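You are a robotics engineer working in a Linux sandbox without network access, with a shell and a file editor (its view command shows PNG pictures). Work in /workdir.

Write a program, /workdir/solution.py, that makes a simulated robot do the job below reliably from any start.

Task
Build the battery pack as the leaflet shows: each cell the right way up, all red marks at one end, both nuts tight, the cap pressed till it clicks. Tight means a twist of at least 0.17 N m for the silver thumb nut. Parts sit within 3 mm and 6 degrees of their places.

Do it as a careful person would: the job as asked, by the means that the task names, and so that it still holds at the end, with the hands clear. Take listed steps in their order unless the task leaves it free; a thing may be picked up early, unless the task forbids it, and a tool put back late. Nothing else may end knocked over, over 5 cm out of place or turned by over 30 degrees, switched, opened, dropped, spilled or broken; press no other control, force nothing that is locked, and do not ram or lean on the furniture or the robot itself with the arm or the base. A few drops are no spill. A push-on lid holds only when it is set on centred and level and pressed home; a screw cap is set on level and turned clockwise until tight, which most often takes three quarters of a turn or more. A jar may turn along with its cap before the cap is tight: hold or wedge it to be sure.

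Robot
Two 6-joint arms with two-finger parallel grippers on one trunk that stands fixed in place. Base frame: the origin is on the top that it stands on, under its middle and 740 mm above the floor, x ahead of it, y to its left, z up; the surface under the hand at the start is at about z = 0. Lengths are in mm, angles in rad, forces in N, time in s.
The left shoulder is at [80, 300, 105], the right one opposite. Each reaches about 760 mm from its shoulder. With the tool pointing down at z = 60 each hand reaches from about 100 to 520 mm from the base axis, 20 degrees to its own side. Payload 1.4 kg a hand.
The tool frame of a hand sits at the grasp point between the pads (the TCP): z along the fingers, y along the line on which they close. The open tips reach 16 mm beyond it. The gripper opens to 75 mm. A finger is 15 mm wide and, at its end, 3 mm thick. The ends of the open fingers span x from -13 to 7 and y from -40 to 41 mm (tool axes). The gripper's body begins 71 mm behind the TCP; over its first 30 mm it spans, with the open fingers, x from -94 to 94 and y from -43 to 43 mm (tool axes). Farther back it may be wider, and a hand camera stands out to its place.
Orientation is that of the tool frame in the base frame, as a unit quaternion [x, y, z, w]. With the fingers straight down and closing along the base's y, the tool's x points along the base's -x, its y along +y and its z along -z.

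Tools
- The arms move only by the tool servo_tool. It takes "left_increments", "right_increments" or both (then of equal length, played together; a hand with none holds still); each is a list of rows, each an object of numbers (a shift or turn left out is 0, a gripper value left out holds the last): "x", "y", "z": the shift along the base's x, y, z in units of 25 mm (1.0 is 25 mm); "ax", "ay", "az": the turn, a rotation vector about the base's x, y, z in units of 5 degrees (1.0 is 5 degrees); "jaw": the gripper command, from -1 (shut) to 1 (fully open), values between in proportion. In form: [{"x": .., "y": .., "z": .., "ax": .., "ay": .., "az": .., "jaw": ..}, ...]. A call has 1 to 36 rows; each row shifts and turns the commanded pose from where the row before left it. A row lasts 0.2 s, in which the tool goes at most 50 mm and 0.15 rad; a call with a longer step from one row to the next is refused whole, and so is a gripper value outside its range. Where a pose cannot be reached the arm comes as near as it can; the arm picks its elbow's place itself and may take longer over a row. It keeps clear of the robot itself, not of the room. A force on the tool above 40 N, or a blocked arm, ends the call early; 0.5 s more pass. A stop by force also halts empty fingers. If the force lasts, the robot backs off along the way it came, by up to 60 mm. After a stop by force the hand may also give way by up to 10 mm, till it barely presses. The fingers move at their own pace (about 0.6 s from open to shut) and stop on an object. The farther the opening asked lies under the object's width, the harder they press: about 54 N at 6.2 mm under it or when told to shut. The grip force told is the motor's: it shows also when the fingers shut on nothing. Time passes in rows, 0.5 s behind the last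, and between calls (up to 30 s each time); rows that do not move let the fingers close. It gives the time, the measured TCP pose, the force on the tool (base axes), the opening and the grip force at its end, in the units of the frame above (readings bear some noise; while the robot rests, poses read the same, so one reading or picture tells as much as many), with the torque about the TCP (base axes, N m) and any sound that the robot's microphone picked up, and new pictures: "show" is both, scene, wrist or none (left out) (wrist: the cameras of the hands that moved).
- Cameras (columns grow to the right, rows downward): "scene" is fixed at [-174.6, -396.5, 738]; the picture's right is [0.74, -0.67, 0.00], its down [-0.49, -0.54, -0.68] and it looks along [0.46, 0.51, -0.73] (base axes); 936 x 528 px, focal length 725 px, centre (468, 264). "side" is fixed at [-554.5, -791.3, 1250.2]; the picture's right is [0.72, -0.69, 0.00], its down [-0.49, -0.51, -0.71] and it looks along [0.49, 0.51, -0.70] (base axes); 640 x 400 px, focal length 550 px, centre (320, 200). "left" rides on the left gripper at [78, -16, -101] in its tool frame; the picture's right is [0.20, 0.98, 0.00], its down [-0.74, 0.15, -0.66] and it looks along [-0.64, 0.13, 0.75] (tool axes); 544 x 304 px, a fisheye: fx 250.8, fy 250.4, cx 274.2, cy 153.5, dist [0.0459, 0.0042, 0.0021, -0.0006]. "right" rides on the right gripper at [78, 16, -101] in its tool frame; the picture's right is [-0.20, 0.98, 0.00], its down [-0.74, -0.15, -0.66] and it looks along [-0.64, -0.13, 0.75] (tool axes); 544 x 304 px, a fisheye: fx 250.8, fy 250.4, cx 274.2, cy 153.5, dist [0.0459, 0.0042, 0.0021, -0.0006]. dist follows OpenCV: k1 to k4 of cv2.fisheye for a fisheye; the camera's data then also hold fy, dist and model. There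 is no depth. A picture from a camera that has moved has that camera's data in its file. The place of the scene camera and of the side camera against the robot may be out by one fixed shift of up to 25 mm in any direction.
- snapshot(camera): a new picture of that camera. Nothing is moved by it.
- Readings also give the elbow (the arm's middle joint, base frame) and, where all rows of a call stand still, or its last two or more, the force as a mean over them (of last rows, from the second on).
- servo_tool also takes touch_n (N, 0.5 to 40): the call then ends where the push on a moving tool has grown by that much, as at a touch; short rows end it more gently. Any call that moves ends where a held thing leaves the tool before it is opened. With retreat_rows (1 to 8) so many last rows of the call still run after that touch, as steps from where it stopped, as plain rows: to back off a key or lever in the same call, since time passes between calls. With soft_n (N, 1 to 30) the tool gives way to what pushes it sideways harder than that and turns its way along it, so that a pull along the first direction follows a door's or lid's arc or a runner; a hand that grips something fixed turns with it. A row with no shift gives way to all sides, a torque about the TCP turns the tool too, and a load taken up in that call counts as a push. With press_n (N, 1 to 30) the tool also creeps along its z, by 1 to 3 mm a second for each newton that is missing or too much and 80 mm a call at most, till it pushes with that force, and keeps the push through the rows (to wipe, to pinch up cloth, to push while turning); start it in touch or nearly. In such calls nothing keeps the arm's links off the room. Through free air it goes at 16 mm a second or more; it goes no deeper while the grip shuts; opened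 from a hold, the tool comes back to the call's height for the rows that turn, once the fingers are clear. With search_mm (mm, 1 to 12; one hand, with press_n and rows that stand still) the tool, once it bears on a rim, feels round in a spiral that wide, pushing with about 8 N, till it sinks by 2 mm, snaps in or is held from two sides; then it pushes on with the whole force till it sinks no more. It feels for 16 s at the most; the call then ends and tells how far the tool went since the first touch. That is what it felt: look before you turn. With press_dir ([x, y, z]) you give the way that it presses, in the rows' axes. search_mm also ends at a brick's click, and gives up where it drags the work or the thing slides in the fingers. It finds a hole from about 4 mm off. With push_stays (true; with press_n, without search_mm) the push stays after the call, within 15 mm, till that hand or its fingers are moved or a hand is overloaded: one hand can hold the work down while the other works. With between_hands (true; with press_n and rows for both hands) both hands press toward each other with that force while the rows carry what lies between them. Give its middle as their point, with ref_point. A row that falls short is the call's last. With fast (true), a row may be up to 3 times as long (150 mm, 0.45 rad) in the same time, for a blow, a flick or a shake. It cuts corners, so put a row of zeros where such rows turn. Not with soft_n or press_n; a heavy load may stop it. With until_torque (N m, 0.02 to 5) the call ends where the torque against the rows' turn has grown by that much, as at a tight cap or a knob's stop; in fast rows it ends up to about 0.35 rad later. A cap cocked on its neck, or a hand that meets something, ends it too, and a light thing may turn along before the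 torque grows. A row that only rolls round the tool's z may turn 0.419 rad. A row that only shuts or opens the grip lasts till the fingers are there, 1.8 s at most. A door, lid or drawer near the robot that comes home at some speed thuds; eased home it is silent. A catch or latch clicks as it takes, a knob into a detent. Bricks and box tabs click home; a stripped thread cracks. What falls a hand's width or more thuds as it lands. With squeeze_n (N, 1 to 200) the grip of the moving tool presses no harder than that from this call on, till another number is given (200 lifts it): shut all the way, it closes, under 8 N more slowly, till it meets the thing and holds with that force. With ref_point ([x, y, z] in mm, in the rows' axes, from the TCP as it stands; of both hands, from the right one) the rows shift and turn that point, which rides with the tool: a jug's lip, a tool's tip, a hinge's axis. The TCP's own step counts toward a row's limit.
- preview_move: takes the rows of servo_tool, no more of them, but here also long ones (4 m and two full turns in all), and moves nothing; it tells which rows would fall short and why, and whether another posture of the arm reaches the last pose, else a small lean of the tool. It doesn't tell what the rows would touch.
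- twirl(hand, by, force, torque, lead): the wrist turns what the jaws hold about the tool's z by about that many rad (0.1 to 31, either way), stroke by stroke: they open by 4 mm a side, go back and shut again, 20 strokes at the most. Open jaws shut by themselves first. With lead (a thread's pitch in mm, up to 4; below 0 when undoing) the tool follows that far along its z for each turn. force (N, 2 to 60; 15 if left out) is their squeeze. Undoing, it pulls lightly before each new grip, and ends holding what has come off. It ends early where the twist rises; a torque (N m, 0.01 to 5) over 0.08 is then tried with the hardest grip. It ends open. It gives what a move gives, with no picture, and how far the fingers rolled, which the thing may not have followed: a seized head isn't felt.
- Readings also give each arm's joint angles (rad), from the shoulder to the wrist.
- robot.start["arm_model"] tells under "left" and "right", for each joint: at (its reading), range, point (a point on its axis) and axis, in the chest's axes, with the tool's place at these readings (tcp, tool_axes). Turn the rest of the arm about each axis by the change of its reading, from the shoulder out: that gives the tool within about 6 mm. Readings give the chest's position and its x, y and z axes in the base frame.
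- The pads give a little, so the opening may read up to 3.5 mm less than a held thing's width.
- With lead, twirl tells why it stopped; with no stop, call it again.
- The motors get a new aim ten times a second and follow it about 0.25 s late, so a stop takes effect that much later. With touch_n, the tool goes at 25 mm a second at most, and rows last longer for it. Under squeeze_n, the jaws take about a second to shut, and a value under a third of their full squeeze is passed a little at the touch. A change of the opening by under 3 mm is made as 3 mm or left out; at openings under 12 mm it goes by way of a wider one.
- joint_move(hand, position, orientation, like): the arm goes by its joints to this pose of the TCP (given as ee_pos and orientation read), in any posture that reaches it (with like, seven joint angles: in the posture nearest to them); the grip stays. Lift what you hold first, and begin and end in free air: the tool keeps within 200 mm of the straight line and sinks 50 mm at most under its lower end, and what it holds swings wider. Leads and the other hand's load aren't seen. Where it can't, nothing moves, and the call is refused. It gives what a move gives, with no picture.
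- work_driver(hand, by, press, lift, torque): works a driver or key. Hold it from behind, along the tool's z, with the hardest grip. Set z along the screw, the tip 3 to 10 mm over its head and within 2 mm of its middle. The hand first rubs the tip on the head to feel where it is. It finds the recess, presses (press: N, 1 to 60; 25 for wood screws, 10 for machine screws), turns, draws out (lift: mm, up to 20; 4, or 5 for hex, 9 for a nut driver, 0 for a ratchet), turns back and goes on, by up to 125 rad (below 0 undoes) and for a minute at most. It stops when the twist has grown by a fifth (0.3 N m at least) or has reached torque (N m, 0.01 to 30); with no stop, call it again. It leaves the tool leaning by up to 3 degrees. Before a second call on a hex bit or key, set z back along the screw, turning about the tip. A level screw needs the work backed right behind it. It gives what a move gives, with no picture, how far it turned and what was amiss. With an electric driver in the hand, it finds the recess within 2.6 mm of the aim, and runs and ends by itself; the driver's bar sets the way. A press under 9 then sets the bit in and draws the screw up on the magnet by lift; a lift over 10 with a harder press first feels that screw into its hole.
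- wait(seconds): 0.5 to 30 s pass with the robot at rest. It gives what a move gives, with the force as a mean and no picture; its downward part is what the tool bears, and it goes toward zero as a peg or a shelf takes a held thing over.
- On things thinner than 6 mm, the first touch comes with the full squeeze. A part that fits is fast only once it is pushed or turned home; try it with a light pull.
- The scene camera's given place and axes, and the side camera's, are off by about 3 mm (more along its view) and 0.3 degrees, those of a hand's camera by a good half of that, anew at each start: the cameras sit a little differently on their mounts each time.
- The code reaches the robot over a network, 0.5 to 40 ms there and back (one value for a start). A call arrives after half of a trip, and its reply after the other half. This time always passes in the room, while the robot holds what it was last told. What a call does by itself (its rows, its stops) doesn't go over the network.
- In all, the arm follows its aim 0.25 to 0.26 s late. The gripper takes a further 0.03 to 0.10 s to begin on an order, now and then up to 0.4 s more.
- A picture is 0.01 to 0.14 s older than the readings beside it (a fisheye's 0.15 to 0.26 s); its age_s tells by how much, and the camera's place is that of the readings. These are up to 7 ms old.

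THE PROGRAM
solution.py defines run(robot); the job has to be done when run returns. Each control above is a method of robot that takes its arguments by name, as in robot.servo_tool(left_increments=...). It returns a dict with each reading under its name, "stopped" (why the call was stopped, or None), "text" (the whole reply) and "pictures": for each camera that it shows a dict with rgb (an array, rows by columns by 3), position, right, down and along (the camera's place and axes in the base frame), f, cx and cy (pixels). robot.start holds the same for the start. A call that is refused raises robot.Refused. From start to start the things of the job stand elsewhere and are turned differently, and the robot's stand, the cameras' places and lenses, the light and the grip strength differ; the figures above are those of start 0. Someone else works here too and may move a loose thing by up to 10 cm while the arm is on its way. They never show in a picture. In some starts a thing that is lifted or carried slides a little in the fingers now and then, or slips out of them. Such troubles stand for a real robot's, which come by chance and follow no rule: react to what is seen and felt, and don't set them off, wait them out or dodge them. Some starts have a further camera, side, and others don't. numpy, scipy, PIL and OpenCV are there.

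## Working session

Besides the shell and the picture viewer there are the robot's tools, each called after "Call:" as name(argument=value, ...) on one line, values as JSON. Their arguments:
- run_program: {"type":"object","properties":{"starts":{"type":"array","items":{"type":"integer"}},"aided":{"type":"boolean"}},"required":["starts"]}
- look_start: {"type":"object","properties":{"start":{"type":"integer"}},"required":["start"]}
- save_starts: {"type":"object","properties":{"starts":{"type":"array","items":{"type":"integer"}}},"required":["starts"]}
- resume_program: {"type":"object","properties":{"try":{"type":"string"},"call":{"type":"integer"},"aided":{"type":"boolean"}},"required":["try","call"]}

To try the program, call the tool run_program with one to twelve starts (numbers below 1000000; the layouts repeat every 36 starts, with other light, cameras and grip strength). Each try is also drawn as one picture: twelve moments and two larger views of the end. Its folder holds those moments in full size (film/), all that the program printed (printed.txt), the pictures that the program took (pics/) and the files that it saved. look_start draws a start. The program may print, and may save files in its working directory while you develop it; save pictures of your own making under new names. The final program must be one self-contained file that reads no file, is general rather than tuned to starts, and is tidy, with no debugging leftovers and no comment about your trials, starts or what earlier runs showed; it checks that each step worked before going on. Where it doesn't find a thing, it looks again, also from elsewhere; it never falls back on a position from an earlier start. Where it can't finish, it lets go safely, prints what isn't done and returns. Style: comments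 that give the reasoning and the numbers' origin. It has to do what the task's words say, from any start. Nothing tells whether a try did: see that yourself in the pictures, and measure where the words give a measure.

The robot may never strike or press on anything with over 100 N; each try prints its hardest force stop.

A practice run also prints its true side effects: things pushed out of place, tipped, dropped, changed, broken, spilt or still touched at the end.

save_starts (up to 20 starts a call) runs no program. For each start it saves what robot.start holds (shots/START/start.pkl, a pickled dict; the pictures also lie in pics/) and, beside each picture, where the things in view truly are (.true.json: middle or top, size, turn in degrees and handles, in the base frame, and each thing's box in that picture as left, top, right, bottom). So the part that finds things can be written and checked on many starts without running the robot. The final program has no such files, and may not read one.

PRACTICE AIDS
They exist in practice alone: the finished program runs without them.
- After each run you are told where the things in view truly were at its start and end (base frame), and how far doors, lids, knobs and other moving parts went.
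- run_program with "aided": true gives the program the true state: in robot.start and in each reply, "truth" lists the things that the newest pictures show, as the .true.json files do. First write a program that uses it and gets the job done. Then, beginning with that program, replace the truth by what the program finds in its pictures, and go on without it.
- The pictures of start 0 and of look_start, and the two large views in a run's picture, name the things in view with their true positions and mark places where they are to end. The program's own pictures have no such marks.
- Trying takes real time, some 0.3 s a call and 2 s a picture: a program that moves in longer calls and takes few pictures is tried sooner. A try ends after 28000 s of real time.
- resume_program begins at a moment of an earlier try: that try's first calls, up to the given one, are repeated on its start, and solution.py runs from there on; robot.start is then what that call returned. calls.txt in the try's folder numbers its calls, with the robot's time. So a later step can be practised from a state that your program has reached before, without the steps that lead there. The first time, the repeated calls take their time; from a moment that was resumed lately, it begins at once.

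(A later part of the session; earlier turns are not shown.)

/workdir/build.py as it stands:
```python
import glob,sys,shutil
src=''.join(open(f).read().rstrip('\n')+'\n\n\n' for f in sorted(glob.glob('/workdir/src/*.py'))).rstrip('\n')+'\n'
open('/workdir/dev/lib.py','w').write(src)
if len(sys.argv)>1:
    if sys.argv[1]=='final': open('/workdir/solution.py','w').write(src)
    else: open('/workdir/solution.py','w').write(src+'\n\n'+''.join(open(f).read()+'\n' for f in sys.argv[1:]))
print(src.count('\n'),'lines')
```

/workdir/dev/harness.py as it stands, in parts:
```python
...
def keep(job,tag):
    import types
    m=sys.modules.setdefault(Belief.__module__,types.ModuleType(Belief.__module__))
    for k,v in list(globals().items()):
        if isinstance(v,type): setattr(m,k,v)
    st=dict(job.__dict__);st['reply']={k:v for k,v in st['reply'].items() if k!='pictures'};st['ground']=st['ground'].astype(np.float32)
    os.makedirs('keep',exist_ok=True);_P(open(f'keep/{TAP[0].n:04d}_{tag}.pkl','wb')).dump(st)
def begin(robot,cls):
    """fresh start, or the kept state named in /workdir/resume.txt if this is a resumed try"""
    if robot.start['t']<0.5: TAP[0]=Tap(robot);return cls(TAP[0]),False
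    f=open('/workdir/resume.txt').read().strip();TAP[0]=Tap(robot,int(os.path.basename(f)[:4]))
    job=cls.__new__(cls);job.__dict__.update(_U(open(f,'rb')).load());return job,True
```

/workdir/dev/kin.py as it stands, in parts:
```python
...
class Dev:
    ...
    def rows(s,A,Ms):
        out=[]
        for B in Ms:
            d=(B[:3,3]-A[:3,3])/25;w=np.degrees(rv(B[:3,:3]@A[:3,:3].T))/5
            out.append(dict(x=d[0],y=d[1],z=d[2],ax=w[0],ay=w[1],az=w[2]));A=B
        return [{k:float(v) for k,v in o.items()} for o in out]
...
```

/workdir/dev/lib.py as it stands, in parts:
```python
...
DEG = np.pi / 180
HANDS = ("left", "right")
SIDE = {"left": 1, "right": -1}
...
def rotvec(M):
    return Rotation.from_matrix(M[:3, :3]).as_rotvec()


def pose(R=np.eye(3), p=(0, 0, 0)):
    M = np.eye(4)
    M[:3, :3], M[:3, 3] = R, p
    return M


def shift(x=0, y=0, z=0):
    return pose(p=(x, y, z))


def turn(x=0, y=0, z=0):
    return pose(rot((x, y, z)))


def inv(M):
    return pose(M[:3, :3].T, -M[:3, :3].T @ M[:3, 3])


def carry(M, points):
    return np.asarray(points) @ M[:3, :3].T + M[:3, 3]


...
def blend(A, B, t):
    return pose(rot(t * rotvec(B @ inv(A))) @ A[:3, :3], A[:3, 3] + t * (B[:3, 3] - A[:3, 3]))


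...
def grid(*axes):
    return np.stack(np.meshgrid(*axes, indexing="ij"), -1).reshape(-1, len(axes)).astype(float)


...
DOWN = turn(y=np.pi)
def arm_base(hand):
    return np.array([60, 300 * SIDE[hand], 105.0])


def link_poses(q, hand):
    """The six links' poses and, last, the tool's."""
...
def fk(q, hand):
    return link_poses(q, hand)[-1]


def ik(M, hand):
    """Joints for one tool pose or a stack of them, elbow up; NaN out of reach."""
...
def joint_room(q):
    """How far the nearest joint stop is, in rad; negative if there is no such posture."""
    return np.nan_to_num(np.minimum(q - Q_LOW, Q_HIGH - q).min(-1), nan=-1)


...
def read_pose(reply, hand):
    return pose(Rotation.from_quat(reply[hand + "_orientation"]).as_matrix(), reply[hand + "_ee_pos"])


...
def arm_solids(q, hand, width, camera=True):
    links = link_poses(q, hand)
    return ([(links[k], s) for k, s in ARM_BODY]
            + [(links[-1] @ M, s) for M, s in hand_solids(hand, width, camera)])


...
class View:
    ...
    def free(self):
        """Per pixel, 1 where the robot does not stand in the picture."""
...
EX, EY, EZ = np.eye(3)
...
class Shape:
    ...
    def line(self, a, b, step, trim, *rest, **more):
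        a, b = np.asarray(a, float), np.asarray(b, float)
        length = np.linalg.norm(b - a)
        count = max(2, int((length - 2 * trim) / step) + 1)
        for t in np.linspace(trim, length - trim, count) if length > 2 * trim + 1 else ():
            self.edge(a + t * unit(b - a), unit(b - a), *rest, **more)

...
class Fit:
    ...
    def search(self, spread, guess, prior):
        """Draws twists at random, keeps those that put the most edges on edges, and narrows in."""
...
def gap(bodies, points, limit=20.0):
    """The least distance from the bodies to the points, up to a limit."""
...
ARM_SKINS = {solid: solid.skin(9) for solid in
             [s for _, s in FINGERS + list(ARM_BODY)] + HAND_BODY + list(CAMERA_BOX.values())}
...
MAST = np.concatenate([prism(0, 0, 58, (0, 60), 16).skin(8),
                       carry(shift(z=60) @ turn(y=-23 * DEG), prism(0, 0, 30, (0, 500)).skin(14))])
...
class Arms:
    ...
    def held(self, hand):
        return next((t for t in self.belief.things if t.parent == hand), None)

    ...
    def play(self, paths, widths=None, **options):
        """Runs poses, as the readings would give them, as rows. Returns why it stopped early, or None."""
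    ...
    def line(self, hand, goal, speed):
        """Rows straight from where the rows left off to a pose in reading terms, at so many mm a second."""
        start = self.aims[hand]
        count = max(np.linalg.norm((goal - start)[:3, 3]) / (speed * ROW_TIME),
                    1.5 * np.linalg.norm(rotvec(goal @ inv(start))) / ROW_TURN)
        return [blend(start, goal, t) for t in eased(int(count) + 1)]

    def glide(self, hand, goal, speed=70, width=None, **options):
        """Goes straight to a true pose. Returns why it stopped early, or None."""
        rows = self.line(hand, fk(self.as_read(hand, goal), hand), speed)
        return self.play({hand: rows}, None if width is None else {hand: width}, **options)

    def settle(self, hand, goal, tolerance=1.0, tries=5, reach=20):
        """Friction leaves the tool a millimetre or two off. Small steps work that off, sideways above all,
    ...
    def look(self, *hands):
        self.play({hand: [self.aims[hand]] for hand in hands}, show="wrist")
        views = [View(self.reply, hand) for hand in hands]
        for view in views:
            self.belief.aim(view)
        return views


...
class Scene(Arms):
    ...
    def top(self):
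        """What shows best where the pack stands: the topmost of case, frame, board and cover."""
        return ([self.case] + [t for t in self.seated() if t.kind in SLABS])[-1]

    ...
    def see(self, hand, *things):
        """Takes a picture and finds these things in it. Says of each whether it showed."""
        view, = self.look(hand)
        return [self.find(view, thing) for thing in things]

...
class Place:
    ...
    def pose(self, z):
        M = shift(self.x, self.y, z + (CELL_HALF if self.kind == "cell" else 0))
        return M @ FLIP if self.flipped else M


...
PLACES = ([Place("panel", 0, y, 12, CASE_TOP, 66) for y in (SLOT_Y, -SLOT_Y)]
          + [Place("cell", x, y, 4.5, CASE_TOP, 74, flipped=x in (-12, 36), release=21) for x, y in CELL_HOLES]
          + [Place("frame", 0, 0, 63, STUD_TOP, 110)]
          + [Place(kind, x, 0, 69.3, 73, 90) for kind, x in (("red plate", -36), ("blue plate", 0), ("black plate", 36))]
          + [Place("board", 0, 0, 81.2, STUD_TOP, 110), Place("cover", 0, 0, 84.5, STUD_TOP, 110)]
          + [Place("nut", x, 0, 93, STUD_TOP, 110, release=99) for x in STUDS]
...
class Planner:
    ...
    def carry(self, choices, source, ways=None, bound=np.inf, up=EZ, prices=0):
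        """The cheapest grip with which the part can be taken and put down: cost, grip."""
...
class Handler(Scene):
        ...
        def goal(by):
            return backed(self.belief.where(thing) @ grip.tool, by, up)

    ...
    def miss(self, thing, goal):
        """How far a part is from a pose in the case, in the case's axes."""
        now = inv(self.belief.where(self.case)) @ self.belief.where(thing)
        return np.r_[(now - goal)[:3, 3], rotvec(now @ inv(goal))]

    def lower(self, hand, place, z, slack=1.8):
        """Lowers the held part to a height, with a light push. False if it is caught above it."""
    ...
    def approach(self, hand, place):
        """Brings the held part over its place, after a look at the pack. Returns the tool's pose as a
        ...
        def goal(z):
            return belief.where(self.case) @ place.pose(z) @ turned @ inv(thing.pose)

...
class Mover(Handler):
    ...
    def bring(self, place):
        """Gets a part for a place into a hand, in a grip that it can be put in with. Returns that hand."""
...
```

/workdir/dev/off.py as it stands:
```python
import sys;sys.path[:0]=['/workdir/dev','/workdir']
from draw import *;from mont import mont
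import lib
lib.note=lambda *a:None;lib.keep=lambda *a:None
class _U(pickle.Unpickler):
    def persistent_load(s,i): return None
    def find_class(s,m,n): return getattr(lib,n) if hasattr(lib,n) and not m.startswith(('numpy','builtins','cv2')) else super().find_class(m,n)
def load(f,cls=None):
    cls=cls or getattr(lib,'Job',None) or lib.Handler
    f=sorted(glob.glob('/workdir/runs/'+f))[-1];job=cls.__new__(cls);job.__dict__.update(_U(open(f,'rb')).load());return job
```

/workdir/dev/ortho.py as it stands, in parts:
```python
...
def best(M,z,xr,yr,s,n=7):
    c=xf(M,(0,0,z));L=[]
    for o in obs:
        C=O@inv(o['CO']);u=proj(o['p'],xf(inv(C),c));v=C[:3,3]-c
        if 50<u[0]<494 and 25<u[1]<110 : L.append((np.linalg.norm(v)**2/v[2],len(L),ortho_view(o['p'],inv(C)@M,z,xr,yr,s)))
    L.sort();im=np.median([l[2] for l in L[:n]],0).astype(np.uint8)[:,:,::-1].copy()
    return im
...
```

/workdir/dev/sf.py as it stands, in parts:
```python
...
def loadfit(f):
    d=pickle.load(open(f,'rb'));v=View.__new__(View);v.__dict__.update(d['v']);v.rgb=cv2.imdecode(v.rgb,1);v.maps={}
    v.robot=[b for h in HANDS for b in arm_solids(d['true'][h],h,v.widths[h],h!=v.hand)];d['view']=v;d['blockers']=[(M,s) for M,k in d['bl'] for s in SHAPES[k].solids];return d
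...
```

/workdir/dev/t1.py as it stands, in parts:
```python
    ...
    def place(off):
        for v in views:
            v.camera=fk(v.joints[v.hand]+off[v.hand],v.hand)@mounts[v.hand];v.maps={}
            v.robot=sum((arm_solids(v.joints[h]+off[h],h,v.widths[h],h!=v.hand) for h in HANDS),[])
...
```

```bash
cd /workdir && ls runs/037_start4/keep | tail -3 && cat > dev/x6.py <<'EOF'
def previews(robot):
    out=[];rng=np.random.default_rng(1)
    def row(A,B):
        st=np.r_[(B-A)[:3,3]/25,rotvec(B@inv(A))/(5*DEG)];return dict(zip(("x","y","z","ax","ay","az"),st.tolist()))
    t0=time.time()
    while len(out)<420 and time.time()-t0<420:
        hand=HANDS[len(out)%4>0];A=read_pose(robot.start,hand)
        a=rng.uniform(-1.3,1.3);z=rng.uniform(15,170);roll=rng.uniform(-2,2);pitch=rng.uniform(-.3,.8);yaw=rng.uniform(-.6,.6)
        def P(r): return shift(*arm_base(hand)[:2])@turn(z=a)@shift(r,0,z)@turn(y=-pitch)@turn(x=yaw)@turn(z=roll)@DOWN
        rs=np.arange(300,40,-2.);ok=joint_room(ik(np.array([P(r) for r in rs]),hand))>0.02
        if not ok[:45].all(): continue
        end=rs[list(ok).index(False)-1] if not ok.all() else 42
        B,C=P(300),P(end);H=blend(A,B,.5)
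        try: r=robot.preview_move(**{hand+'_increments':[row(A,H),row(H,B),row(B,C)]})
        except robot.Refused as e: print('ref',e);continue
        out.append((hand,B,C,{k:v for k,v in r.items() if k!='pictures'}))
        if len(out)<4: print(300-end,r['text'][:500],list(r))
    pickle.dump(out,open('prev.pkl','wb'))
def run(robot):
    if robot.start['t']<.5: return previews(robot)
    job,res=begin(robot,Job);b=job.belief;place=PLACES[17]
    hand=job.bring(place);nut=job.held(hand);goal,turned=job.approach(hand,place);keep(job,'held')
    def tr():
        T=job.reply['truth'];c=[t for t in T if 'case' in t['name']];n=[t for t in T if 'nut' in t['name'] and t['centre'][2]>100]
        if not(c and n): return ''
        C=shift(*c[0]['centre'][:2])@turn(z=c[0]['yaw']*DEG);return [(carry(inv(C),t['centre']).round(1).tolist(),t.get('tilt')) for t in n]
    for k,(x,y) in enumerate(sorted(grid(np.arange(-2,2.1,1),np.arange(-2,2.1,1)).tolist(),key=lambda p:np.hypot(*p))):
        job.glide(hand,shift(x,y)@goal(106),40);job.settle(hand,shift(x,y)@goal(106),.6,5,0)
        if k%6==0: job.see(hand,job.case,nut)
        h=job.miss(nut,place.pose(106)@turned);job.lower(hand,place,99);m=job.miss(nut,place.pose(99)@turned);F=job.reply[hand+'_contact_force']
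        job.play({hand:job.line(hand,shift(z=-6)@job.aims[hand],15)});m2=job.miss(nut,place.pose(99)@turned);F2=job.reply[hand+'_contact_force']
        job.look(hand)
        print(h[:2].round(1),m[:3].round(1),F[2],m2[:3].round(1),F2[2],(m2[3:5]/DEG).round(1),tr())
EOF
python3 build.py dev/harness.py dev/x6.py; ls /workdir/runs/037_start4/keep/*_s20.pkl > resume.txt; cat resume.txt
```

```text
0483_s18.pkl
0506_s19.pkl
0560_s20.pkl
2281 lines
/workdir/runs/037_start4/keep/0560_s20.pkl
```

Call:
resume_program(try="037_start4", call=560, aided=true)

```text
start 4: the program ran to its end; ended at 1206 s after 213 calls; force stops 0; side effects: bp nut1 is still touched; picture: runs/038_start4/film.png
truly, at the start (base frame, mm): cell case middle [321.0, -10.0, 51.0], turned -65.0 degrees; teal cell middle [490.0, 267.0, 33.0], turned -7.0 degrees; teal cell middle [322.0, 254.0, 39.0], turned -108.0 degrees; teal cell middle [182.0, 274.0, 15.0], turned -78.0 degrees; teal cell middle [191.0, 230.0, 15.0], turned -78.0 degrees; teal cell middle [308.0, 211.0, 39.0], turned -108.0 degrees; teal cell middle [295.0, 168.0, 39.0], turned -108.0 degrees; teal cell middle [201.0, 183.0, 15.0], turned -78.0 degrees; teal cell middle [210.0, 141.0, 15.0], turned -78.0 degrees; yellow side panel middle [406.0, 171.0, 31.0], turned -72.0 degrees; yellow side panel middle [444.0, 184.0, 31.0], turned -72.0 degrees; white cell frame middle [200.0, -73.0, 18.0], turned -85.0 degrees; red contact plate middle [474.0, -77.0, 6.0], turned -173.0 degrees; blue bridge plate middle [435.0, 7.0, 6.0], turned -84.0 degrees; black contact plate middle [407.0, 73.0, 6.0], turned 5.0 degrees; green balance board middle [303.0, -258.0, 17.0], turned 133.0 degrees
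truly, at the end (base frame, mm): cell case middle [288.0, 7.0, 51.0], turned -89.0 degrees; teal cell middle [299.0, 43.0, 37.0], turned -37.0 degrees; teal cell middle [300.0, -5.0, 37.0], turned 132.0 degrees; teal cell middle [301.0, -28.0, 37.0], turned -22.0 degrees; teal cell middle [276.0, -29.0, 36.0], turned 114.0 degrees; teal cell middle [276.0, -5.0, 37.0], turned 102.0 degrees; teal cell middle [275.0, 43.0, 37.0], turned -93.0 degrees; teal cell middle [275.0, 19.0, 37.0], turned 126.0 degrees; teal cell middle [300.0, 20.0, 37.0], turned 85.0 degrees; yellow side panel middle [313.0, 7.0, 37.0], turned -89.0 degrees; yellow side panel middle [262.0, 8.0, 37.0], turned -89.0 degrees; white cell frame middle [288.0, 8.0, 68.0], turned -89.0 degrees; red contact plate middle [286.0, 43.0, 75.0], turned -89.0 degrees; blue bridge plate middle [288.0, 8.0, 75.0], turned -89.0 degrees; black contact plate middle [289.0, -29.0, 75.0], turned 91.0 degrees; green balance board middle [287.0, 7.0, 84.0], turned -89.0 degrees
[-0.6  1.1] [0.4 0.9 2.2] 4.0 [-0.   0.8  2. ] 4.7 [0.8 0.6] 
[ 0.3 -0.5] [-0.4 -0.2  2.1] 5.6 [-0.5  0.1  1.8] 7.8 [0.5 0.7] 
[0.6 0.2] [0.7 0.7 2.1] 4.0 [0.3 0.6 2. ] 6.5 [0.7 0.9] 
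[-0.8  0.5] [-1.1  1.6 -1.5] 2.6 [-1.5  2.5 -1.8] 7.7 [0.2 0.5] 
[-0.5  0.6] [-0.4  0.7  2.4] 4.0 [-0.7  1.   1.9] 9.2 [0.5 0.8] 
[ 1.1 -1. ] [ 0.2 -0.9  2.3] 6.9 [ 0.5 -0.6  1.8] 5.8 [0.8 0.6] 
[-1.7 -1. ] [-1.7 -0.6  2.2] 4.5 [-1.8 -0.4  1.6] 4.9 [0.7 0.8] 
[0.9 0.9] [0.6 1.1 2.5] 3.4 [0.5 1.4 1.9] 5.7 [0.5 0.6] 
[-1.2  1.1] [-1.5  2.2 -1.4] 2.1 [-1.3  3.  -1.8] 6.6 [0.1 0.2] 
[ 0.1 -2.2] [-0.3 -2.5  2.1] 5.8 [ 0.2 -2.1  1.7] 8.9 [0.5 0.6] 
[ 1.6 -0. ] [ 0.1  1.9 -1.3] 0.4 [-0.2  2.1 -2. ] 5.4 [0.4 0.8] 
[-2.1  0.3] [-2.7  0.9  2.1] 3.3 [-2.7  0.9  1.6] 8.9 [0.7 0.8] 
[-1.2  1.8] [-0.9  1.5 -1.5] -1.0 [-1.2  1.2 -2.2] 6.3 [-0.1  0.4] 
[ 1.  -1.9] [ 1.  -2.   2.1] 2.8 [ 0.7 -1.7  1.7] 8.1 [0.7 0.2] 
[-0.9 -1.8] [-0.9 -2.7  2.4] 3.2 [-0.8 -2.5  1.9] 7.1 [0.4 0.7] 
[ 2.1 -0.9] [ 2.5 -1.2  2.3] 4.2 [ 2.5 -1.1  2. ] 7.1 [0.1 0.3] 
[-1.8 -1. ] [-1.4  0.1  0.2] 1.3 [-1.6 -0.9 -1.6] 3.4 [0.4 0.1] 
[1.7 1.3] [2.8 0.5 2.3] 5.2 [2.5 0.6 1.9] 7.5 [0.6 0.9] 
[-2.8  2.8] [-2.9  3.1  2.2] 3.3 [-2.8  3.1  1.7] 7.0 [0.7 0.8] 
[0.7 2.3] [-0.4  3.7  2.1] 3.2 [-0.1  4.1  1.7] 7.1 [0.6 0.7] 
[-0.4  2.1] [-0.8  2.3  2.2] 0.7 [-1.1  2.5  1.9] 5.6 [0.3 0.4] 
[ 2.3 -2.2] [ 1.7 -2.2  2.5] 2.8 [ 1.6 -2.   2. ] 6.2 [0.3 0.4] 
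[-2.  -1.6] [-2.4 -1.5  2.1] 4.0 [-2.6 -1.6  1.6] 8.3 [0.4 0.4] 
[2.  1.9] [2.1 1.  2.2] -1.4 [2.4 1.4 2.1] 6.1 [0.4 0.2] 
[-2.1  2.4] [-2.1  1.9 -0.8] 0.9 [-1.5  2.1 -2.4] 9.1 [-0.3  0. ]
```

Call:
run_program(starts=[1], aided=true)

```text
start 1: the program ran to its end; ended at 9 s after 420 calls; force stops 0; side effects: none; picture: runs/039_start1/film.png
truly, at the start (base frame, mm): cell case middle [349.0, 21.0, 51.0], turned -170.0 degrees; teal cell middle [226.0, 343.0, 33.0], turned -61.0 degrees; teal cell middle [335.0, 249.0, 39.0], turned -79.0 degrees; teal cell middle [244.0, 260.0, 15.0], turned -97.0 degrees; teal cell middle [239.0, 216.0, 15.0], turned -97.0 degrees; teal cell middle [344.0, 205.0, 39.0], turned -79.0 degrees; teal cell middle [353.0, 161.0, 39.0], turned -79.0 degrees; teal cell middle [232.0, 169.0, 15.0], turned -97.0 degrees; teal cell middle [227.0, 126.0, 15.0], turned -97.0 degrees; yellow side panel middle [434.0, 235.0, 31.0], turned -102.0 degrees; yellow side panel middle [473.0, 227.0, 31.0], turned -102.0 degrees; white cell frame middle [221.0, -210.0, 16.0], turned -47.0 degrees; red contact plate middle [346.0, -87.0, 6.0], turned 131.0 degrees; blue bridge plate middle [124.0, 6.0, 6.0], turned -178.0 degrees; black contact plate middle [480.0, -4.0, 6.0], turned 71.0 degrees; green balance board middle [350.0, -221.0, 18.0], turned -77.0 degrees
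truly, at the end (base frame, mm): cell case middle [349.0, 21.0, 51.0], turned -170.0 degrees; teal cell middle [226.0, 343.0, 33.0], turned -61.0 degrees; teal cell middle [335.0, 249.0, 39.0], turned -79.0 degrees; teal cell middle [244.0, 260.0, 15.0], turned -97.0 degrees; teal cell middle [239.0, 216.0, 15.0], turned -97.0 degrees; teal cell middle [344.0, 205.0, 39.0], turned -79.0 degrees; teal cell middle [353.0, 161.0, 39.0], turned -79.0 degrees; teal cell middle [232.0, 169.0, 15.0], turned -97.0 degrees; teal cell middle [227.0, 126.0, 15.0], turned -97.0 degrees; yellow side panel middle [434.0, 235.0, 31.0], turned -102.0 degrees; yellow side panel middle [473.0, 227.0, 31.0], turned -102.0 degrees; white cell frame middle [221.0, -210.0, 16.0], turned -47.0 degrees; red contact plate middle [346.0, -87.0, 6.0], turned 131.0 degrees; blue bridge plate middle [124.0, 6.0, 6.0], turned -178.0 degrees; black contact plate middle [480.0, -4.0, 6.0], turned 71.0 degrees; green balance board middle [350.0, -221.0, 18.0], turned -77.0 degrees
186.0 left hand would fall short: row 3 (row 3: the arm can't take that pose from this posture; short by 5.0 mm and 0.0 rad; another posture of the arm reaches the last pose) ['stopped', 'text', 'left hand would fall short', 'truth', 'pictures']
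166.0 every row is in reach ['stopped', 'text', 'every row is in reach', 'truth', 'pictures']
222.0 right hand would fall short: row 3 (row 3: the arm would meet the robot's body; short by 35.0 mm and 0.0 rad; no clear posture reaches the last pose from here) ['stopped', 'text', 'right hand would fall short', 'truth', 'pictures']
```

```bash
cd /workdir
awk '/STEP 12/{p=1} /STEP 13/{p=0} p' runs/037_start5/trace.txt | grep "#" | sed 's/^ *# //;s/, /,/g' | awk '/^lower/{printf "%s; ",$0;next} /^hover/{next} /case q|panel/{next} {print}' | cut -c1-700 | head -60
```

```text
STEP 12 put in the frame at x 0,y 0 of the case
plan frame right 0.23 pitch 8 [ 4. -0. 16.]
fit124 r frame q0.91 n137 ok d[-0.8,1.4,-1.0] [0.0,-0.0,-0.3] sd[1.2,1.1,1.2]
fit125 r frame q0.89 n145 ok d[-0.3,0.2,0.0] [0.0,-0.1,-0.1] sd[0.8,0.7,0.7]
grip miss [-0.2 -0.8 -0.3]
width 57.1 of 58
fit126 r frame q0.88 n138 ok d[0.6,-0.0,-0.1] [0.1,-0.3,-0.0] sd[0.8,0.3,0.8]
fit128 r frame q0.36 n130 BAD d[-1.0,0.2,1.5] [0.2,10.8,0.3] sd[0.2,0.2,0.3]
fit130 r frame q0.62 n127 ok d[-0.1,0.0,-7.6] [0.3,-0.1,0.2] sd[0.2,0.2,0.3]
lower 98 [ 0.6 -0.5  0.3]; lower 63 [ 1.4 -4.1 16. ]; fit132 r frame q0.49 n130 ok d[-0.1,0.0,0.0] [0.1,-0.5,0.0] sd[0.3,0.2,0.4]
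lower 98 [ 2.5 -1.2  0.8]; lower 63 [  2.9 -14.   13.9]; lower 98 [ 2.9  0.3 -0.3]; lower 63 [ 4.7 -3.8 16.3]; lower 98 [ 1.5  1.7 -1.8]; lower 63 [ 3.  -3.2 16.1]; lower 98 [ 0.8 -0.3  0.2]; lower 63 [  3.2 -11.4  14.5]; lower 98 [ 0.9 -0.1  1.8]; fit134 r frame q0.60 n130 ok d[0.4,-0.0,0.2] [0.0,-2.3,-0.0] sd[0.2,0.2,0.4]
lower 98 [-0.2  0.  -2. ]; lower 63 [ 1.9 -7.8 14.9]; fit136 r frame q0.55 n131 ok d[0.0,-0.0,0.0] [-0.1,-0.3,0.1] sd[0.3,0.2,0.4]
lower 98 [ 1.  -2.6 -0.6]; lower 63 [  2.3 -16.4  12.4]; lower 98 [1.7 1.8 4.1]; lower 98 [1.4 0.9 4.3]; lower 98 [2.5 2.2 4.4]; lower 98 [-0.   2.   4.6]; lower 98 [0.3 1.5 4.5]; lower 98 [ 0.3 -0.7  3.3]; lower 98 [ 1.3 -2.7  5. ]; lower 98 [ 1.4 -2.9  5.5]; fit138 r frame q0.58 n131 ok d[0.0,0.0,0.0] [-0.0,-0.4,0.0] sd[0.2,0.2,0.3]
lower 98 [ 5.5 -4.   5.3]; lower 98 [ 5.9 -1.   5.1]; lower 98 [1.2 0.2 3.3]; lower 98 [2.1 2.4 4.5]; lower 98 [2.2 3.  4.5]; lower 98 [0.4 2.7 4.2]; lower 98 [-0.9  2.5  5.2]; lower 98 [-0.9  1.6  4.8]; lower 98 [ 0.5 -0.2  3.7]; lower 98 [ 1.3 -2.4  4.2]; lower 98 [ 1.4 -2.7  4.6]; lower 98 [ 2.8 -3.8  4.8]; FAILED the frame does not go in
fit140 r frame q0.41 n131 BAD d[-0.0,0.0,0.1] [-0.1,-0.1,0.0] sd[0.2,0.2,0.3]
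fit142 r frame q0.54 n131 ok d[0.0,-0.0,0.1] [-0.0,-0.1,0.0] sd[0.2,0.2,0.3]
lower 98 [ 0.7 -0.8  2.9]; fit144 r frame q0.55 n131 ok d[0.0,0.0,0.0] [-0.0,-0.1,0.0] sd[0.2,0.2,0.3]
lower 98 [0.9 0.2 3. ]; lower 98 [0.8 1.  4.5]; lower 98 [-0.8  1.4  4.8]; lower 98 [ 0.4 -1.5  1. ]; lower 63 [ 0.3 -1.1  0.4]; fit146 r frame q0.54 n99 ok d[-0.5,1.2,2.8] [1.1,1.6,0.4] sd[1.4,1.1,2.2]
seated True [ 0.5 -1.   2.7] [-0.9 -1.6  0.4]
FAILED the frame does not sit in its place
plan frame right 0.59 pitch 16 [ 6. -0. 16.]
fit147 r frame q0.74 n92 ok d[-1.4,-1.5,-1.6] [-1.1,-2.0,0.2] sd[1.7,1.4,1.5]
fit148 r frame q0.71 n100 ok d[0.0,0.5,-0.6] [0.2,-0.0,-0.1] sd[0.9,0.5,0.8]
grip miss [0.5 0.5 0.5]
width 57.1 of 58
fit149 r frame q0.55 n138 ok d[-0.2,-0.0,0.0] [-0.0,0.1,0.4] sd[0.9,0.3,0.8]
fit151 r frame q0.41 n139 BAD d[-0.0,0.0,0.1] [0.0,-0.0,-0.0] sd[0.3,0.2,0.4]
fit153 r frame q0.57 n139 ok d[0.0,0.0,-0.0] [0.0,-0.0,-0.0] sd[0.3,0.2,0.4]
lower 98 [ 1.3 -0.5 -0.5]; lower 63 [ 0.9 -0.5  1.3]; fit155 r frame q0.75 n96 ok d[-1.7,0.3,1.9] [0.1,-0.4,0.3] sd[1.3,1.1,2.1]
seated True [ 1.2 -0.2  2. ] [-0.   0.5  0.2]
FAILED the frame does not sit in its place
plan frame right 0.56 pitch 16 [ 6. -0. 16.]
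fit156 r frame q0.82 n90 ok d[-0.0,-0.6,-0.6] [-0.2,-0.3,0.2] sd[1.6,1.4,1.4]
fit157 r frame q0.72 n101 ok d[0.3,0.6,-0.3] [0.2,0.1,-0.1] sd[0.9,0.5,0.8]
grip miss [0.3 0.8 0.1]
width 57.1 of 58
fit158 r frame q0.54 n141 ok d[0.0,-0.0,0.2] [-0.1,0.1,0.3] sd[0.9,0.3,0.8]
fit160 r frame q0.42 n140 BAD d[0.0,-0.0,0.1] [-0.0,-0.0,-0.0] sd[0.3,0.2,0.4]
fit162 r frame q0.59 n141 ok d[0.0,0.0,0.0] [0.0,0.0,0.0] sd[0.3,0.2,0.4]
lower 98 [ 2.1 -0.6  2.2]; fit164 r frame q0.59 n141 ok d[0.0,-0.0,-0.0] [0.0,0.0,0.0] sd[0.2,0.2,0.3]
lower 98 [ 1.1 -1.  -0.7]; lower 63 [ 1.3 -1.   1.8]; fit166 r frame q0.73 n97 ok d[-1.9,0.5,1.7] [0.0,-0.7,0.2] sd[1.2,1.1,2.1]
seated True [ 1.4 -0.3  1.8] [0.  0.8 0.2]
```

```bash
cd /workdir && cat > /tmp/a.py <<'EOF'
from off import *
import re,collections
np.set_printoptions(precision=2,suppress=True,linewidth=170)
D=pickle.load(open('/workdir/runs/039_start1/prev.pkl','rb'));rows=[];free=[]
print(collections.Counter(re.sub(r'[0-9.]+','',r['text'])[:110] for *_,r in D).most_common(8))
for hand,B,C,r in D:
    m=re.search(r"short: row 3 \(row 3: the arm would meet the robot's body; short by ([0-9.]+) mm",r['text'])
    if m: rows.append((hand,blend(C,B,float(m[1])/np.linalg.norm((B-C)[:3,3]))))
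    elif 'every row' in r['text']: free.append((hand,C))
pickle.dump((rows,free),open('/workdir/cache/selfcol.pkl','wb'))
def feats(h,M):
    q=ik(M,h);B=arm_solids(q,h,75);o=[]
    for k in (0,1):
        P=carry(B[k][0],ARM_SKINS[B[k][1]]);g=[gap([b],P,200) for b in B[3:]];o+=[g[0],min(g[1:9]),*g[9:]]
    return q,np.array(o)
X=np.array([feats(*r)[1] for r in rows]);F=np.array([feats(*r)[1] for r in free])
print(len(X),len(F),'min gap at boundary',np.percentile(X.min(1),[0,10,50,90,100]),'free',np.percentile(F.min(1),[0,10,50]))
for k in range(12):
    s=X.argmin(1)==k
    if s.any(): print(k,s.sum(),np.percentile(X[s,k],[0,25,50,75,100]))
EOF
./py /tmp/a.py
```

```text
[("right hand would fall short: row  (row : the arm would meet the robot's body; short by  mm and  rad; no clear ", 231), ('every row is in reach', 105), ("left hand would fall short: row  (row : the arm would meet the robot's body; short by  mm and  rad; no clear p", 78), ("right hand would fall short: row  (row : the arm would meet the robot's body; short by  mm and  rad; another p", 3), ("left hand would fall short: row  (row : the arm can't take that pose from this posture; short by  mm and  rad;", 1), ("right hand would fall short: row ,  (row : the arm would meet the robot's body; short by  mm and  rad; no clea", 1), ('right hand would fall short: row , ,  (row : joint  at its end ( is at the shoulder); short by  mm and  rad; n', 1)]
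312 105 min gap at boundary [-18.72 -13.77  -3.97   6.54  65.6 ] free [-18.61  -8.07   7.56]
0 5 [-5.72 -5.1   0.65  9.02 23.01]
1 52 [-8.99 -5.59 -2.45  4.05 26.47]
2 2 [0.46 2.35 4.24 6.13 8.03]
4 22 [-13.81 -13.49 -11.42  -3.48  19.58]
5 46 [-17.65 -13.56 -10.15  -3.34   3.61]
7 72 [-8.54 -1.55  1.08  4.74 22.05]
8 16 [-13.73  -6.97   0.18   6.49  11.18]
10 13 [-13.64 -12.91 -11.05  -5.13  16.23]
11 84 [-18.72 -13.22 -10.06  -4.07  65.6 ]
```

```bash
cd /workdir && cat > /tmp/a.py <<'EOF'
from off import *
from scipy.optimize import least_squares
np.set_printoptions(precision=1,suppress=True,linewidth=170)
rows,free=pickle.load(open('/workdir/cache/selfcol.pkl','rb'))
def prep(L):
    M=np.array([m for h,m in L]);s=np.array([SIDE[h] for h,m in L]);q=np.array([ik(m,h) for h,m in L]);base=np.array([arm_base(h) for h,m in L])
    return M,s,q,base
def seg(P,a,b):
    t=np.clip(((P-a)*(b-a)).sum(-1)/((b-a)**2).sum(-1),0,1);return np.linalg.norm(P-a-t[...,None]*(b-a),axis=-1)
def dist(p,D,all=False):
    M,s,q,base=D;S=p[3:].reshape(-1,4)
    S=np.r_[S,S[1:]*(1,-1,1,1)];C=np.repeat(S[None,:,:3],len(M),0);C[:,0,1]*=-s
    P=np.einsum('nij,nkj->nki',M[:,:3,:3],C)+M[:,None,:3,3]-base[:,None]
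    u=np.c_[np.cos(q[:,0]),np.sin(q[:,0]),0*s];sh=20*u;el=sh+264*(np.sin(q[:,1:2])*u+np.cos(q[:,1:2])*EZ)
    d1=seg(P,sh[:,None],el[:,None])-S[:,3];d0=seg(P,np.array([0,0,p[1]]),np.array([0,0,p[2]]))-S[:,3]-p[0]
    d=np.c_[d1,d0];return d if all else d.min(1)
A,B=prep(rows),prep(free);rng=np.random.default_rng(0);best=None
for k in range(14):
    p0=np.r_[5,-90,0, 85,16,-100,55, 0,38,5,35, -40,45,-30,45, -70,30,-70,60, -44,0,-170,70, -20,40,-70,45]+rng.normal(0,8,27)*(k>0)
    r=least_squares(lambda p:np.r_[dist(p,A),np.minimum(dist(p,B),0),.01*(p-p0)],p0,loss='soft_l1',f_scale=2)
    if best is None or r.cost<best.cost: best=r
p=best.x;print(p[:3]);print(p[3:].reshape(-1,4));d=dist(p,A);print(np.percentile(d,[0,2,10,50,90,98,100]),np.percentile(dist(p,B),[0,5,10]),np.bincount(dist(p,A,1).argmin(1)))
from sf import loadfit
for i in (180,182):
    q=loadfit(f'/workdir/runs/037_start9/fits/{i}.pkl')['view'].joints['right'];print(dist(p,prep([('right',fk(q,'right'))]),1))
EOF
time ./py /tmp/a.py; ./py dev/sf.py 037_start5 k=1.6 w=300 h=200 c=3 126 128 130 132 146 155
```

```text
[  8.3 -76.    1.5]
[[  80.9   18.5 -116.5   64.2]
 [  -1.3   40.2  -14.6   60. ]
 [   0.6   57.8  -60.9   56.7]
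 [ -48.2   36.6  -65.2   78. ]
 [ -26.3  -82.6 -157.8   32. ]
 [   8.9   70.1  -96.5   31.8]]
[-13.8 -10.4  -6.2   0.2   6.5  29.5  71.8] [-8.8 -3.5 -1.3] [112  12  30  17   6   7  30  43  11   5  11  13   0   1   0   2   1   2   6   1   1   1]
[[ 37.9  24.2  -2.4  26.8 182.7  19.1  91.9 104.2  81.7  65.  143.1  39.5  30.8   8.7  36.9 188.1  24.9 101.6 113.3  92.3  80.  150.2]]
[[ 37.3  29.2   0.1  29.4 180.6  17.9  94.5 104.8  83.2  60.2 142.1  36.5  37.3  10.9  38.4 185.7  22.7 105.5 114.6  93.5  74.6 149.8]]
real	0m16.930s
user	0m33.079s
sys	0m0.072s
```

View /workdir/v/a.png

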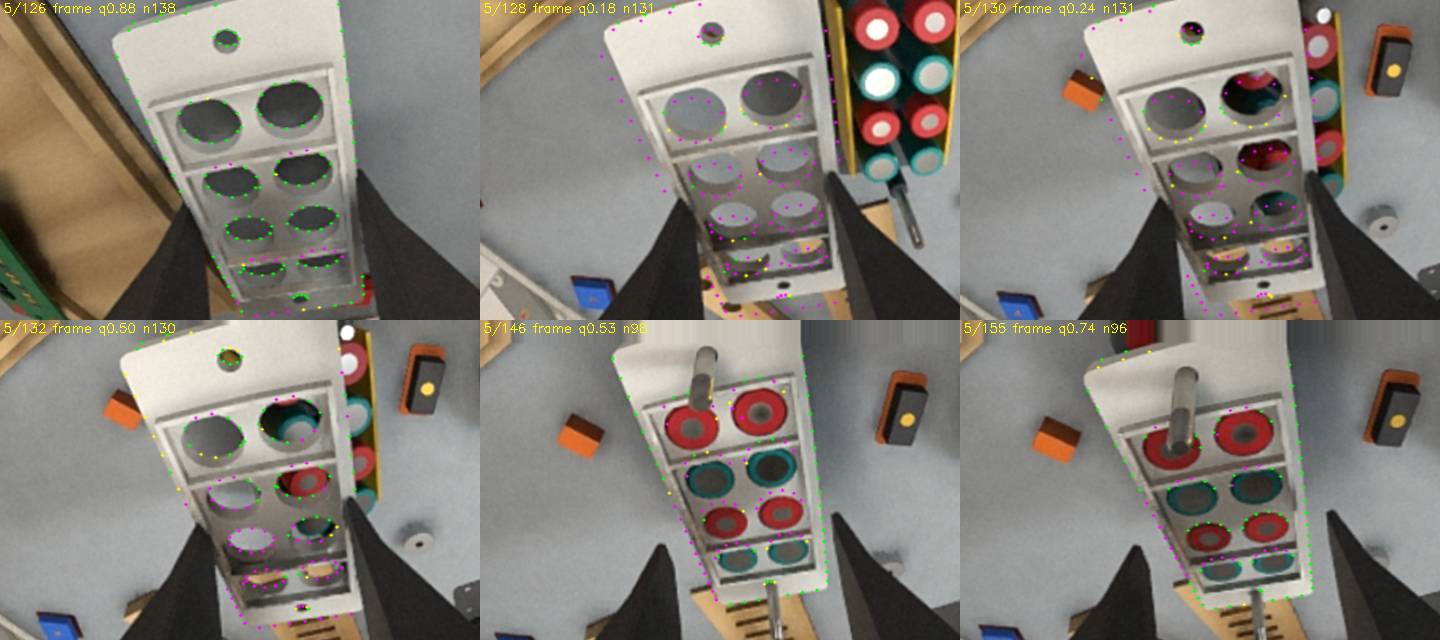

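```bash
cd /workdir && awk '/STEP 12/{p=1} /STEP 13/{p=0} p' runs/037_start5/trace.txt | sed -n '18,62p' | grep -v settle | sed 's/attempt>//;s/fit>insert>//;s/, /,/g;s/goes_in>goes_in><genexpr>>//' | cut -c1-120; grep -h "seated" runs/037_start5/trace.txt | head -10 | cut -c12-
```

```text
407 t686.9 approach>travel n17  r[226.9,-59.7,134.0] F[1,1,2] w49.8  
408 t687.6 approach>see>look n1 {'show': 'wrist'} r[226.7,-59.6,134.0] F[0,1,0] w49.8  
   # fit127 r case q0.78 n22 ok d[-1.4,0.4,-0.2] [0.3,0.1,0.3] sd[1.3,1.1,0.8]
   # fit128 r frame q0.36 n130 BAD d[-1.0,0.2,1.5] [0.2,10.8,0.3] sd[0.2,0.2,0.3]
409 t689.1 approach>travel n4  r[164.5,-47.3,124.5] F[2,1,1] w49.8  
410 t689.9 enter>glide n1  r[164.2,-47.3,121.5] F[1,0,2] w49.8  
413 t692.1 enter>see>look n1 {'show': 'wrist'} r[160.0,-44.3,124.7] F[1,0,0] w49.8  
   # fit129 r case q0.00 n0 BAD d[0.0,0.0,0.0] [0.0,0.0,0.0] sd[2.2,3.1,1.2]
   # fit130 r frame q0.62 n127 ok d[-0.1,0.0,-7.6] [0.3,-0.1,0.2] sd[0.2,0.2,0.3]
   # hover [ 0.3  0.1 -0.2]
417 t695.6 enter>lower n3  r[160.9,-43.8,124.2] F[1,2,0] w49.8  
   # lower 98 [ 0.6 -0.5  0.3]
418 t697.7 enter>lower n8  r[164.1,-44.4,104.6] F[2,-1,12] w49.8  
   # lower 63 [ 1.4 -4.1 16. ]
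419 t699.4 enter>glide n6  r[165.4,-45.6,129.2] F[0,-1,-1] w49.8  
422 t701.6 enter>see>look n1 {'show': 'wrist'} r[161.3,-43.9,132.7] F[2,1,0] w49.8  
   # fit131 r case q0.00 n0 BAD d[0.0,0.0,0.0] [0.0,0.0,0.0] sd[2.4,3.1,1.2]
   # fit132 r frame q0.49 n130 ok d[-0.1,0.0,0.0] [0.1,-0.5,0.0] sd[0.3,0.2,0.4]
   # hover [ 0.3 -1.  -0.1]
423 t702.9 enter>lower n3  r[161.9,-42.3,124.6] F[1,0,1] w49.8  
   # lower 98 [ 2.5 -1.2  0.8]
424 t705.0 enter>lower n8  r[173.0,-45.1,102.4] F[4,0,11] w49.8  
   # lower 63 [  2.9 -14.   13.9]
425 t706.7 enter>glide n6  r[164.9,-46.6,129.6] F[1,-1,0] w49.8  
   # hover [ 1.5  0.5 -0.1]
430 t710.8 enter>lower n3  r[160.7,-41.5,123.6] F[0,1,1] w49.8  
   # lower 98 [ 2.9  0.3 -0.3]
431 t713.0 enter>lower n8  r[164.6,-41.1,105.1] F[2,-1,12] w49.8  
   # lower 63 [ 4.7 -3.8 16.3]
432 t714.7 enter>glide n6  r[163.0,-46.1,130.9] F[0,-2,-1] w49.8  
 True [-0.   0.1  0. ] [ 1.  -0.1  0.2]
 True [ 0.  -0.2  0.1] [0.2 0.3 0.3]
 True [ 0.  -0.1 -0.5] [ 1.   0.6 -0. ]
 True [-0.  -0.2  0.4] [ 0.2  0.1 -0. ]
 True [-0.1 -0.3 -1.3] [-0.1  1.3 -0. ]
 True [ 0.1 -0.  -0.5] [ 1.3 -1.  -0. ]
 True [ 0.1 -0.2 -0.2] [-0.3  0.4  0. ]
 True [-0.  -0.2  0.3] [ 0.2 -0.   0. ]
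 True [-0.1  0.  -1.1] [-0.1  1.  -0. ]
 True [ 0.   0.  -0.6] [0.8 2.  0. ]
```

```bash
cd /workdir && cat > /tmp/a.py <<'EOF'
from off import *
from scipy.optimize import least_squares
import re
np.set_printoptions(precision=1,suppress=True,linewidth=170)
rows,free=pickle.load(open('/workdir/cache/selfcol.pkl','rb'))
def feats(h,M,w=75):
    q=ik(M,h);L=link_poses(q,h);o=[]
    B=arm_solids(q,h,w)[3:];P=[carry(m,ARM_SKINS[s]) for m,s in B];G=[P[0],np.concatenate(P[1:9]),*P[9:]]
    for k,(a,b) in ((1,(0,264)),(0,(-105,-20))):
        for p in G:
            l=carry(inv(L[k]),p);l[:,2]-=np.clip(l[:,2],a,b);o.append(np.linalg.norm(l,axis=1).min())
    return np.r_[o,gap(B,MAST,200)]
X=np.array([feats(*r) for r in rows]);F=np.array([feats(*r) for r in free]);ok=X[:,-1]>40
print('mast',np.sort(X[:,-1])[:25])
r=least_squares(lambda p:np.r_[(X[ok,:-1]-p).min(1),np.minimum((F[:,:-1]-p).min(1),0),.01*(p-40)],np.full(12,40.),loss='soft_l1',f_scale=2);p=r.x
d=(X[:,:-1]-p).min(1);print(p,np.bincount((X[ok,:-1]-p).argmin(1)),np.percentile(d[ok],[0,2,10,50,90,98,100]),np.percentile((F[:,:-1]-p).min(1),[0,5,10]))
for i in np.argsort(-d)[:14]: print(d[i].round(),X[i].round(),(ik(rows[i][1],rows[i][0])/DEG).round(),rows[i][1][:3,3].round())
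from sf import loadfit
for i in (180,182):
    q=loadfit(f'/workdir/runs/037_start9/fits/{i}.pkl')['view'].joints['right'];print(feats('right',fk(q,'right'))[:-1]-p)
EOF
time ./py /tmp/a.py
```

```text
mast [-1.1  1.  17.2 24.1 45.2 46.5 47.9 48.9 49.5 51.8 52.4 52.9 56.4 57.1 57.1 60.9 60.9 61.8 62.5 73.3 74.  74.4 75.9 77.4 77.7]
[59.3 49.7 54.3 40.  18.2 22.8 40.  40.  40.  40.  40.  57. ] [ 10 136  42   0   1  38   0   0   0   0   0  81] [-23.6 -18.7  -8.    0.   11.7  29.8  37.9] [-8.2 -3.   0.5]
86.0 [217. 212. 215. 225. 140. 109. 299. 221. 250. 290. 212. 175.  -1.] [ 87.  26.  13.  73. -23.  -9.] [143. -65.  41.]
38.0 [149.  88. 102. 143.  84.  93. 185. 107. 125. 172. 117. 115. 200.] [-69. -14.  44.  66.  -3.  37.] [ 126. -422.   55.]
36.0 [157.  85. 107. 151.  96. 108. 202. 102. 132. 186. 153. 154. 200.] [ 93.  -1.  38.  74. -15. -31.] [117. 431.  69.]
35.0 [118. 103.  95. 124.  94.  78. 145. 118. 120. 150. 111.  92. 200.] [-59. -30.  59.  47.  43. -63.] [ 219. -402.   48.]
33.0 [121.  94.  94. 120.  55.  63. 146.  95. 110. 142.  79.  90. 200.] [-69. -11.  56.  53.  25.  20.] [ 180. -378.   22.]
32.0 [139.  82.  98. 137. 101. 111. 172. 101. 118. 162. 119. 126. 200.] [ 53.  -8.  47.  65.  28. -67.] [109. 434.  31.]
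30.0 [129.  80.  96. 127. 110. 127. 156.  93. 113. 150. 132. 145. 200.] [ 90. -10.  53.  56. -18. -48.] [142. 433.  27.]
30.0 [138.  80.  96. 130.  57.  56. 185.  95. 125. 167. 112.  95.  61.] [ 80. -14.  42.  80. -23.  40.] [ 114. -212.   84.]
29.0 [123.  79.  96. 121. 118. 135. 151.  94. 114. 144. 142. 164. 200.] [-109.   -8.   53.   59.   29.   51.] [ 126. -452.   46.]
27.0 [ 88.  99.  81.  92. 100. 143. 114. 102. 102. 117. 124. 163. 200.] [-79. -33.  67.  41.  23.  72.] [ 189. -432.   31.]
27.0 [123. 124. 106. 127.  66.  77. 149. 138. 129. 153.  81.  84. 115.] [ 36. -25.  61.  38. -31.  37.] [ 237. -250.   20.]
26.0 [ 92.  81.  81.  95. 106. 139. 120.  94. 105. 120. 129. 149. 200.] [ -76.  -31.   61.   55.   38. -110.] [ 166. -437.   31.]
26.0 [ 91.  95.  80.  95. 100. 137. 117.  98. 102. 120. 124. 156. 200.] [-78. -33.  66.  42.  19.  68.] [ 184. -432.   29.]
24.0 [117.  74.  86. 114. 105.  99. 143.  85. 106. 137. 126. 114. 200.] [-41. -17.  57.  53. -13. -55.] [ 114. -442.   22.]
[ 56.1  -0.4  12.4  68.1  66.9  48.3 106.   33.8  51.9  96.3  68.7  31.7]
[ 54.4   2.8  14.3  66.9  64.2  45.  103.4  36.9  54.3  95.2  65.7  28.8]
real	0m1.044s
user	0m1.201s
sys	0m0.036s
```

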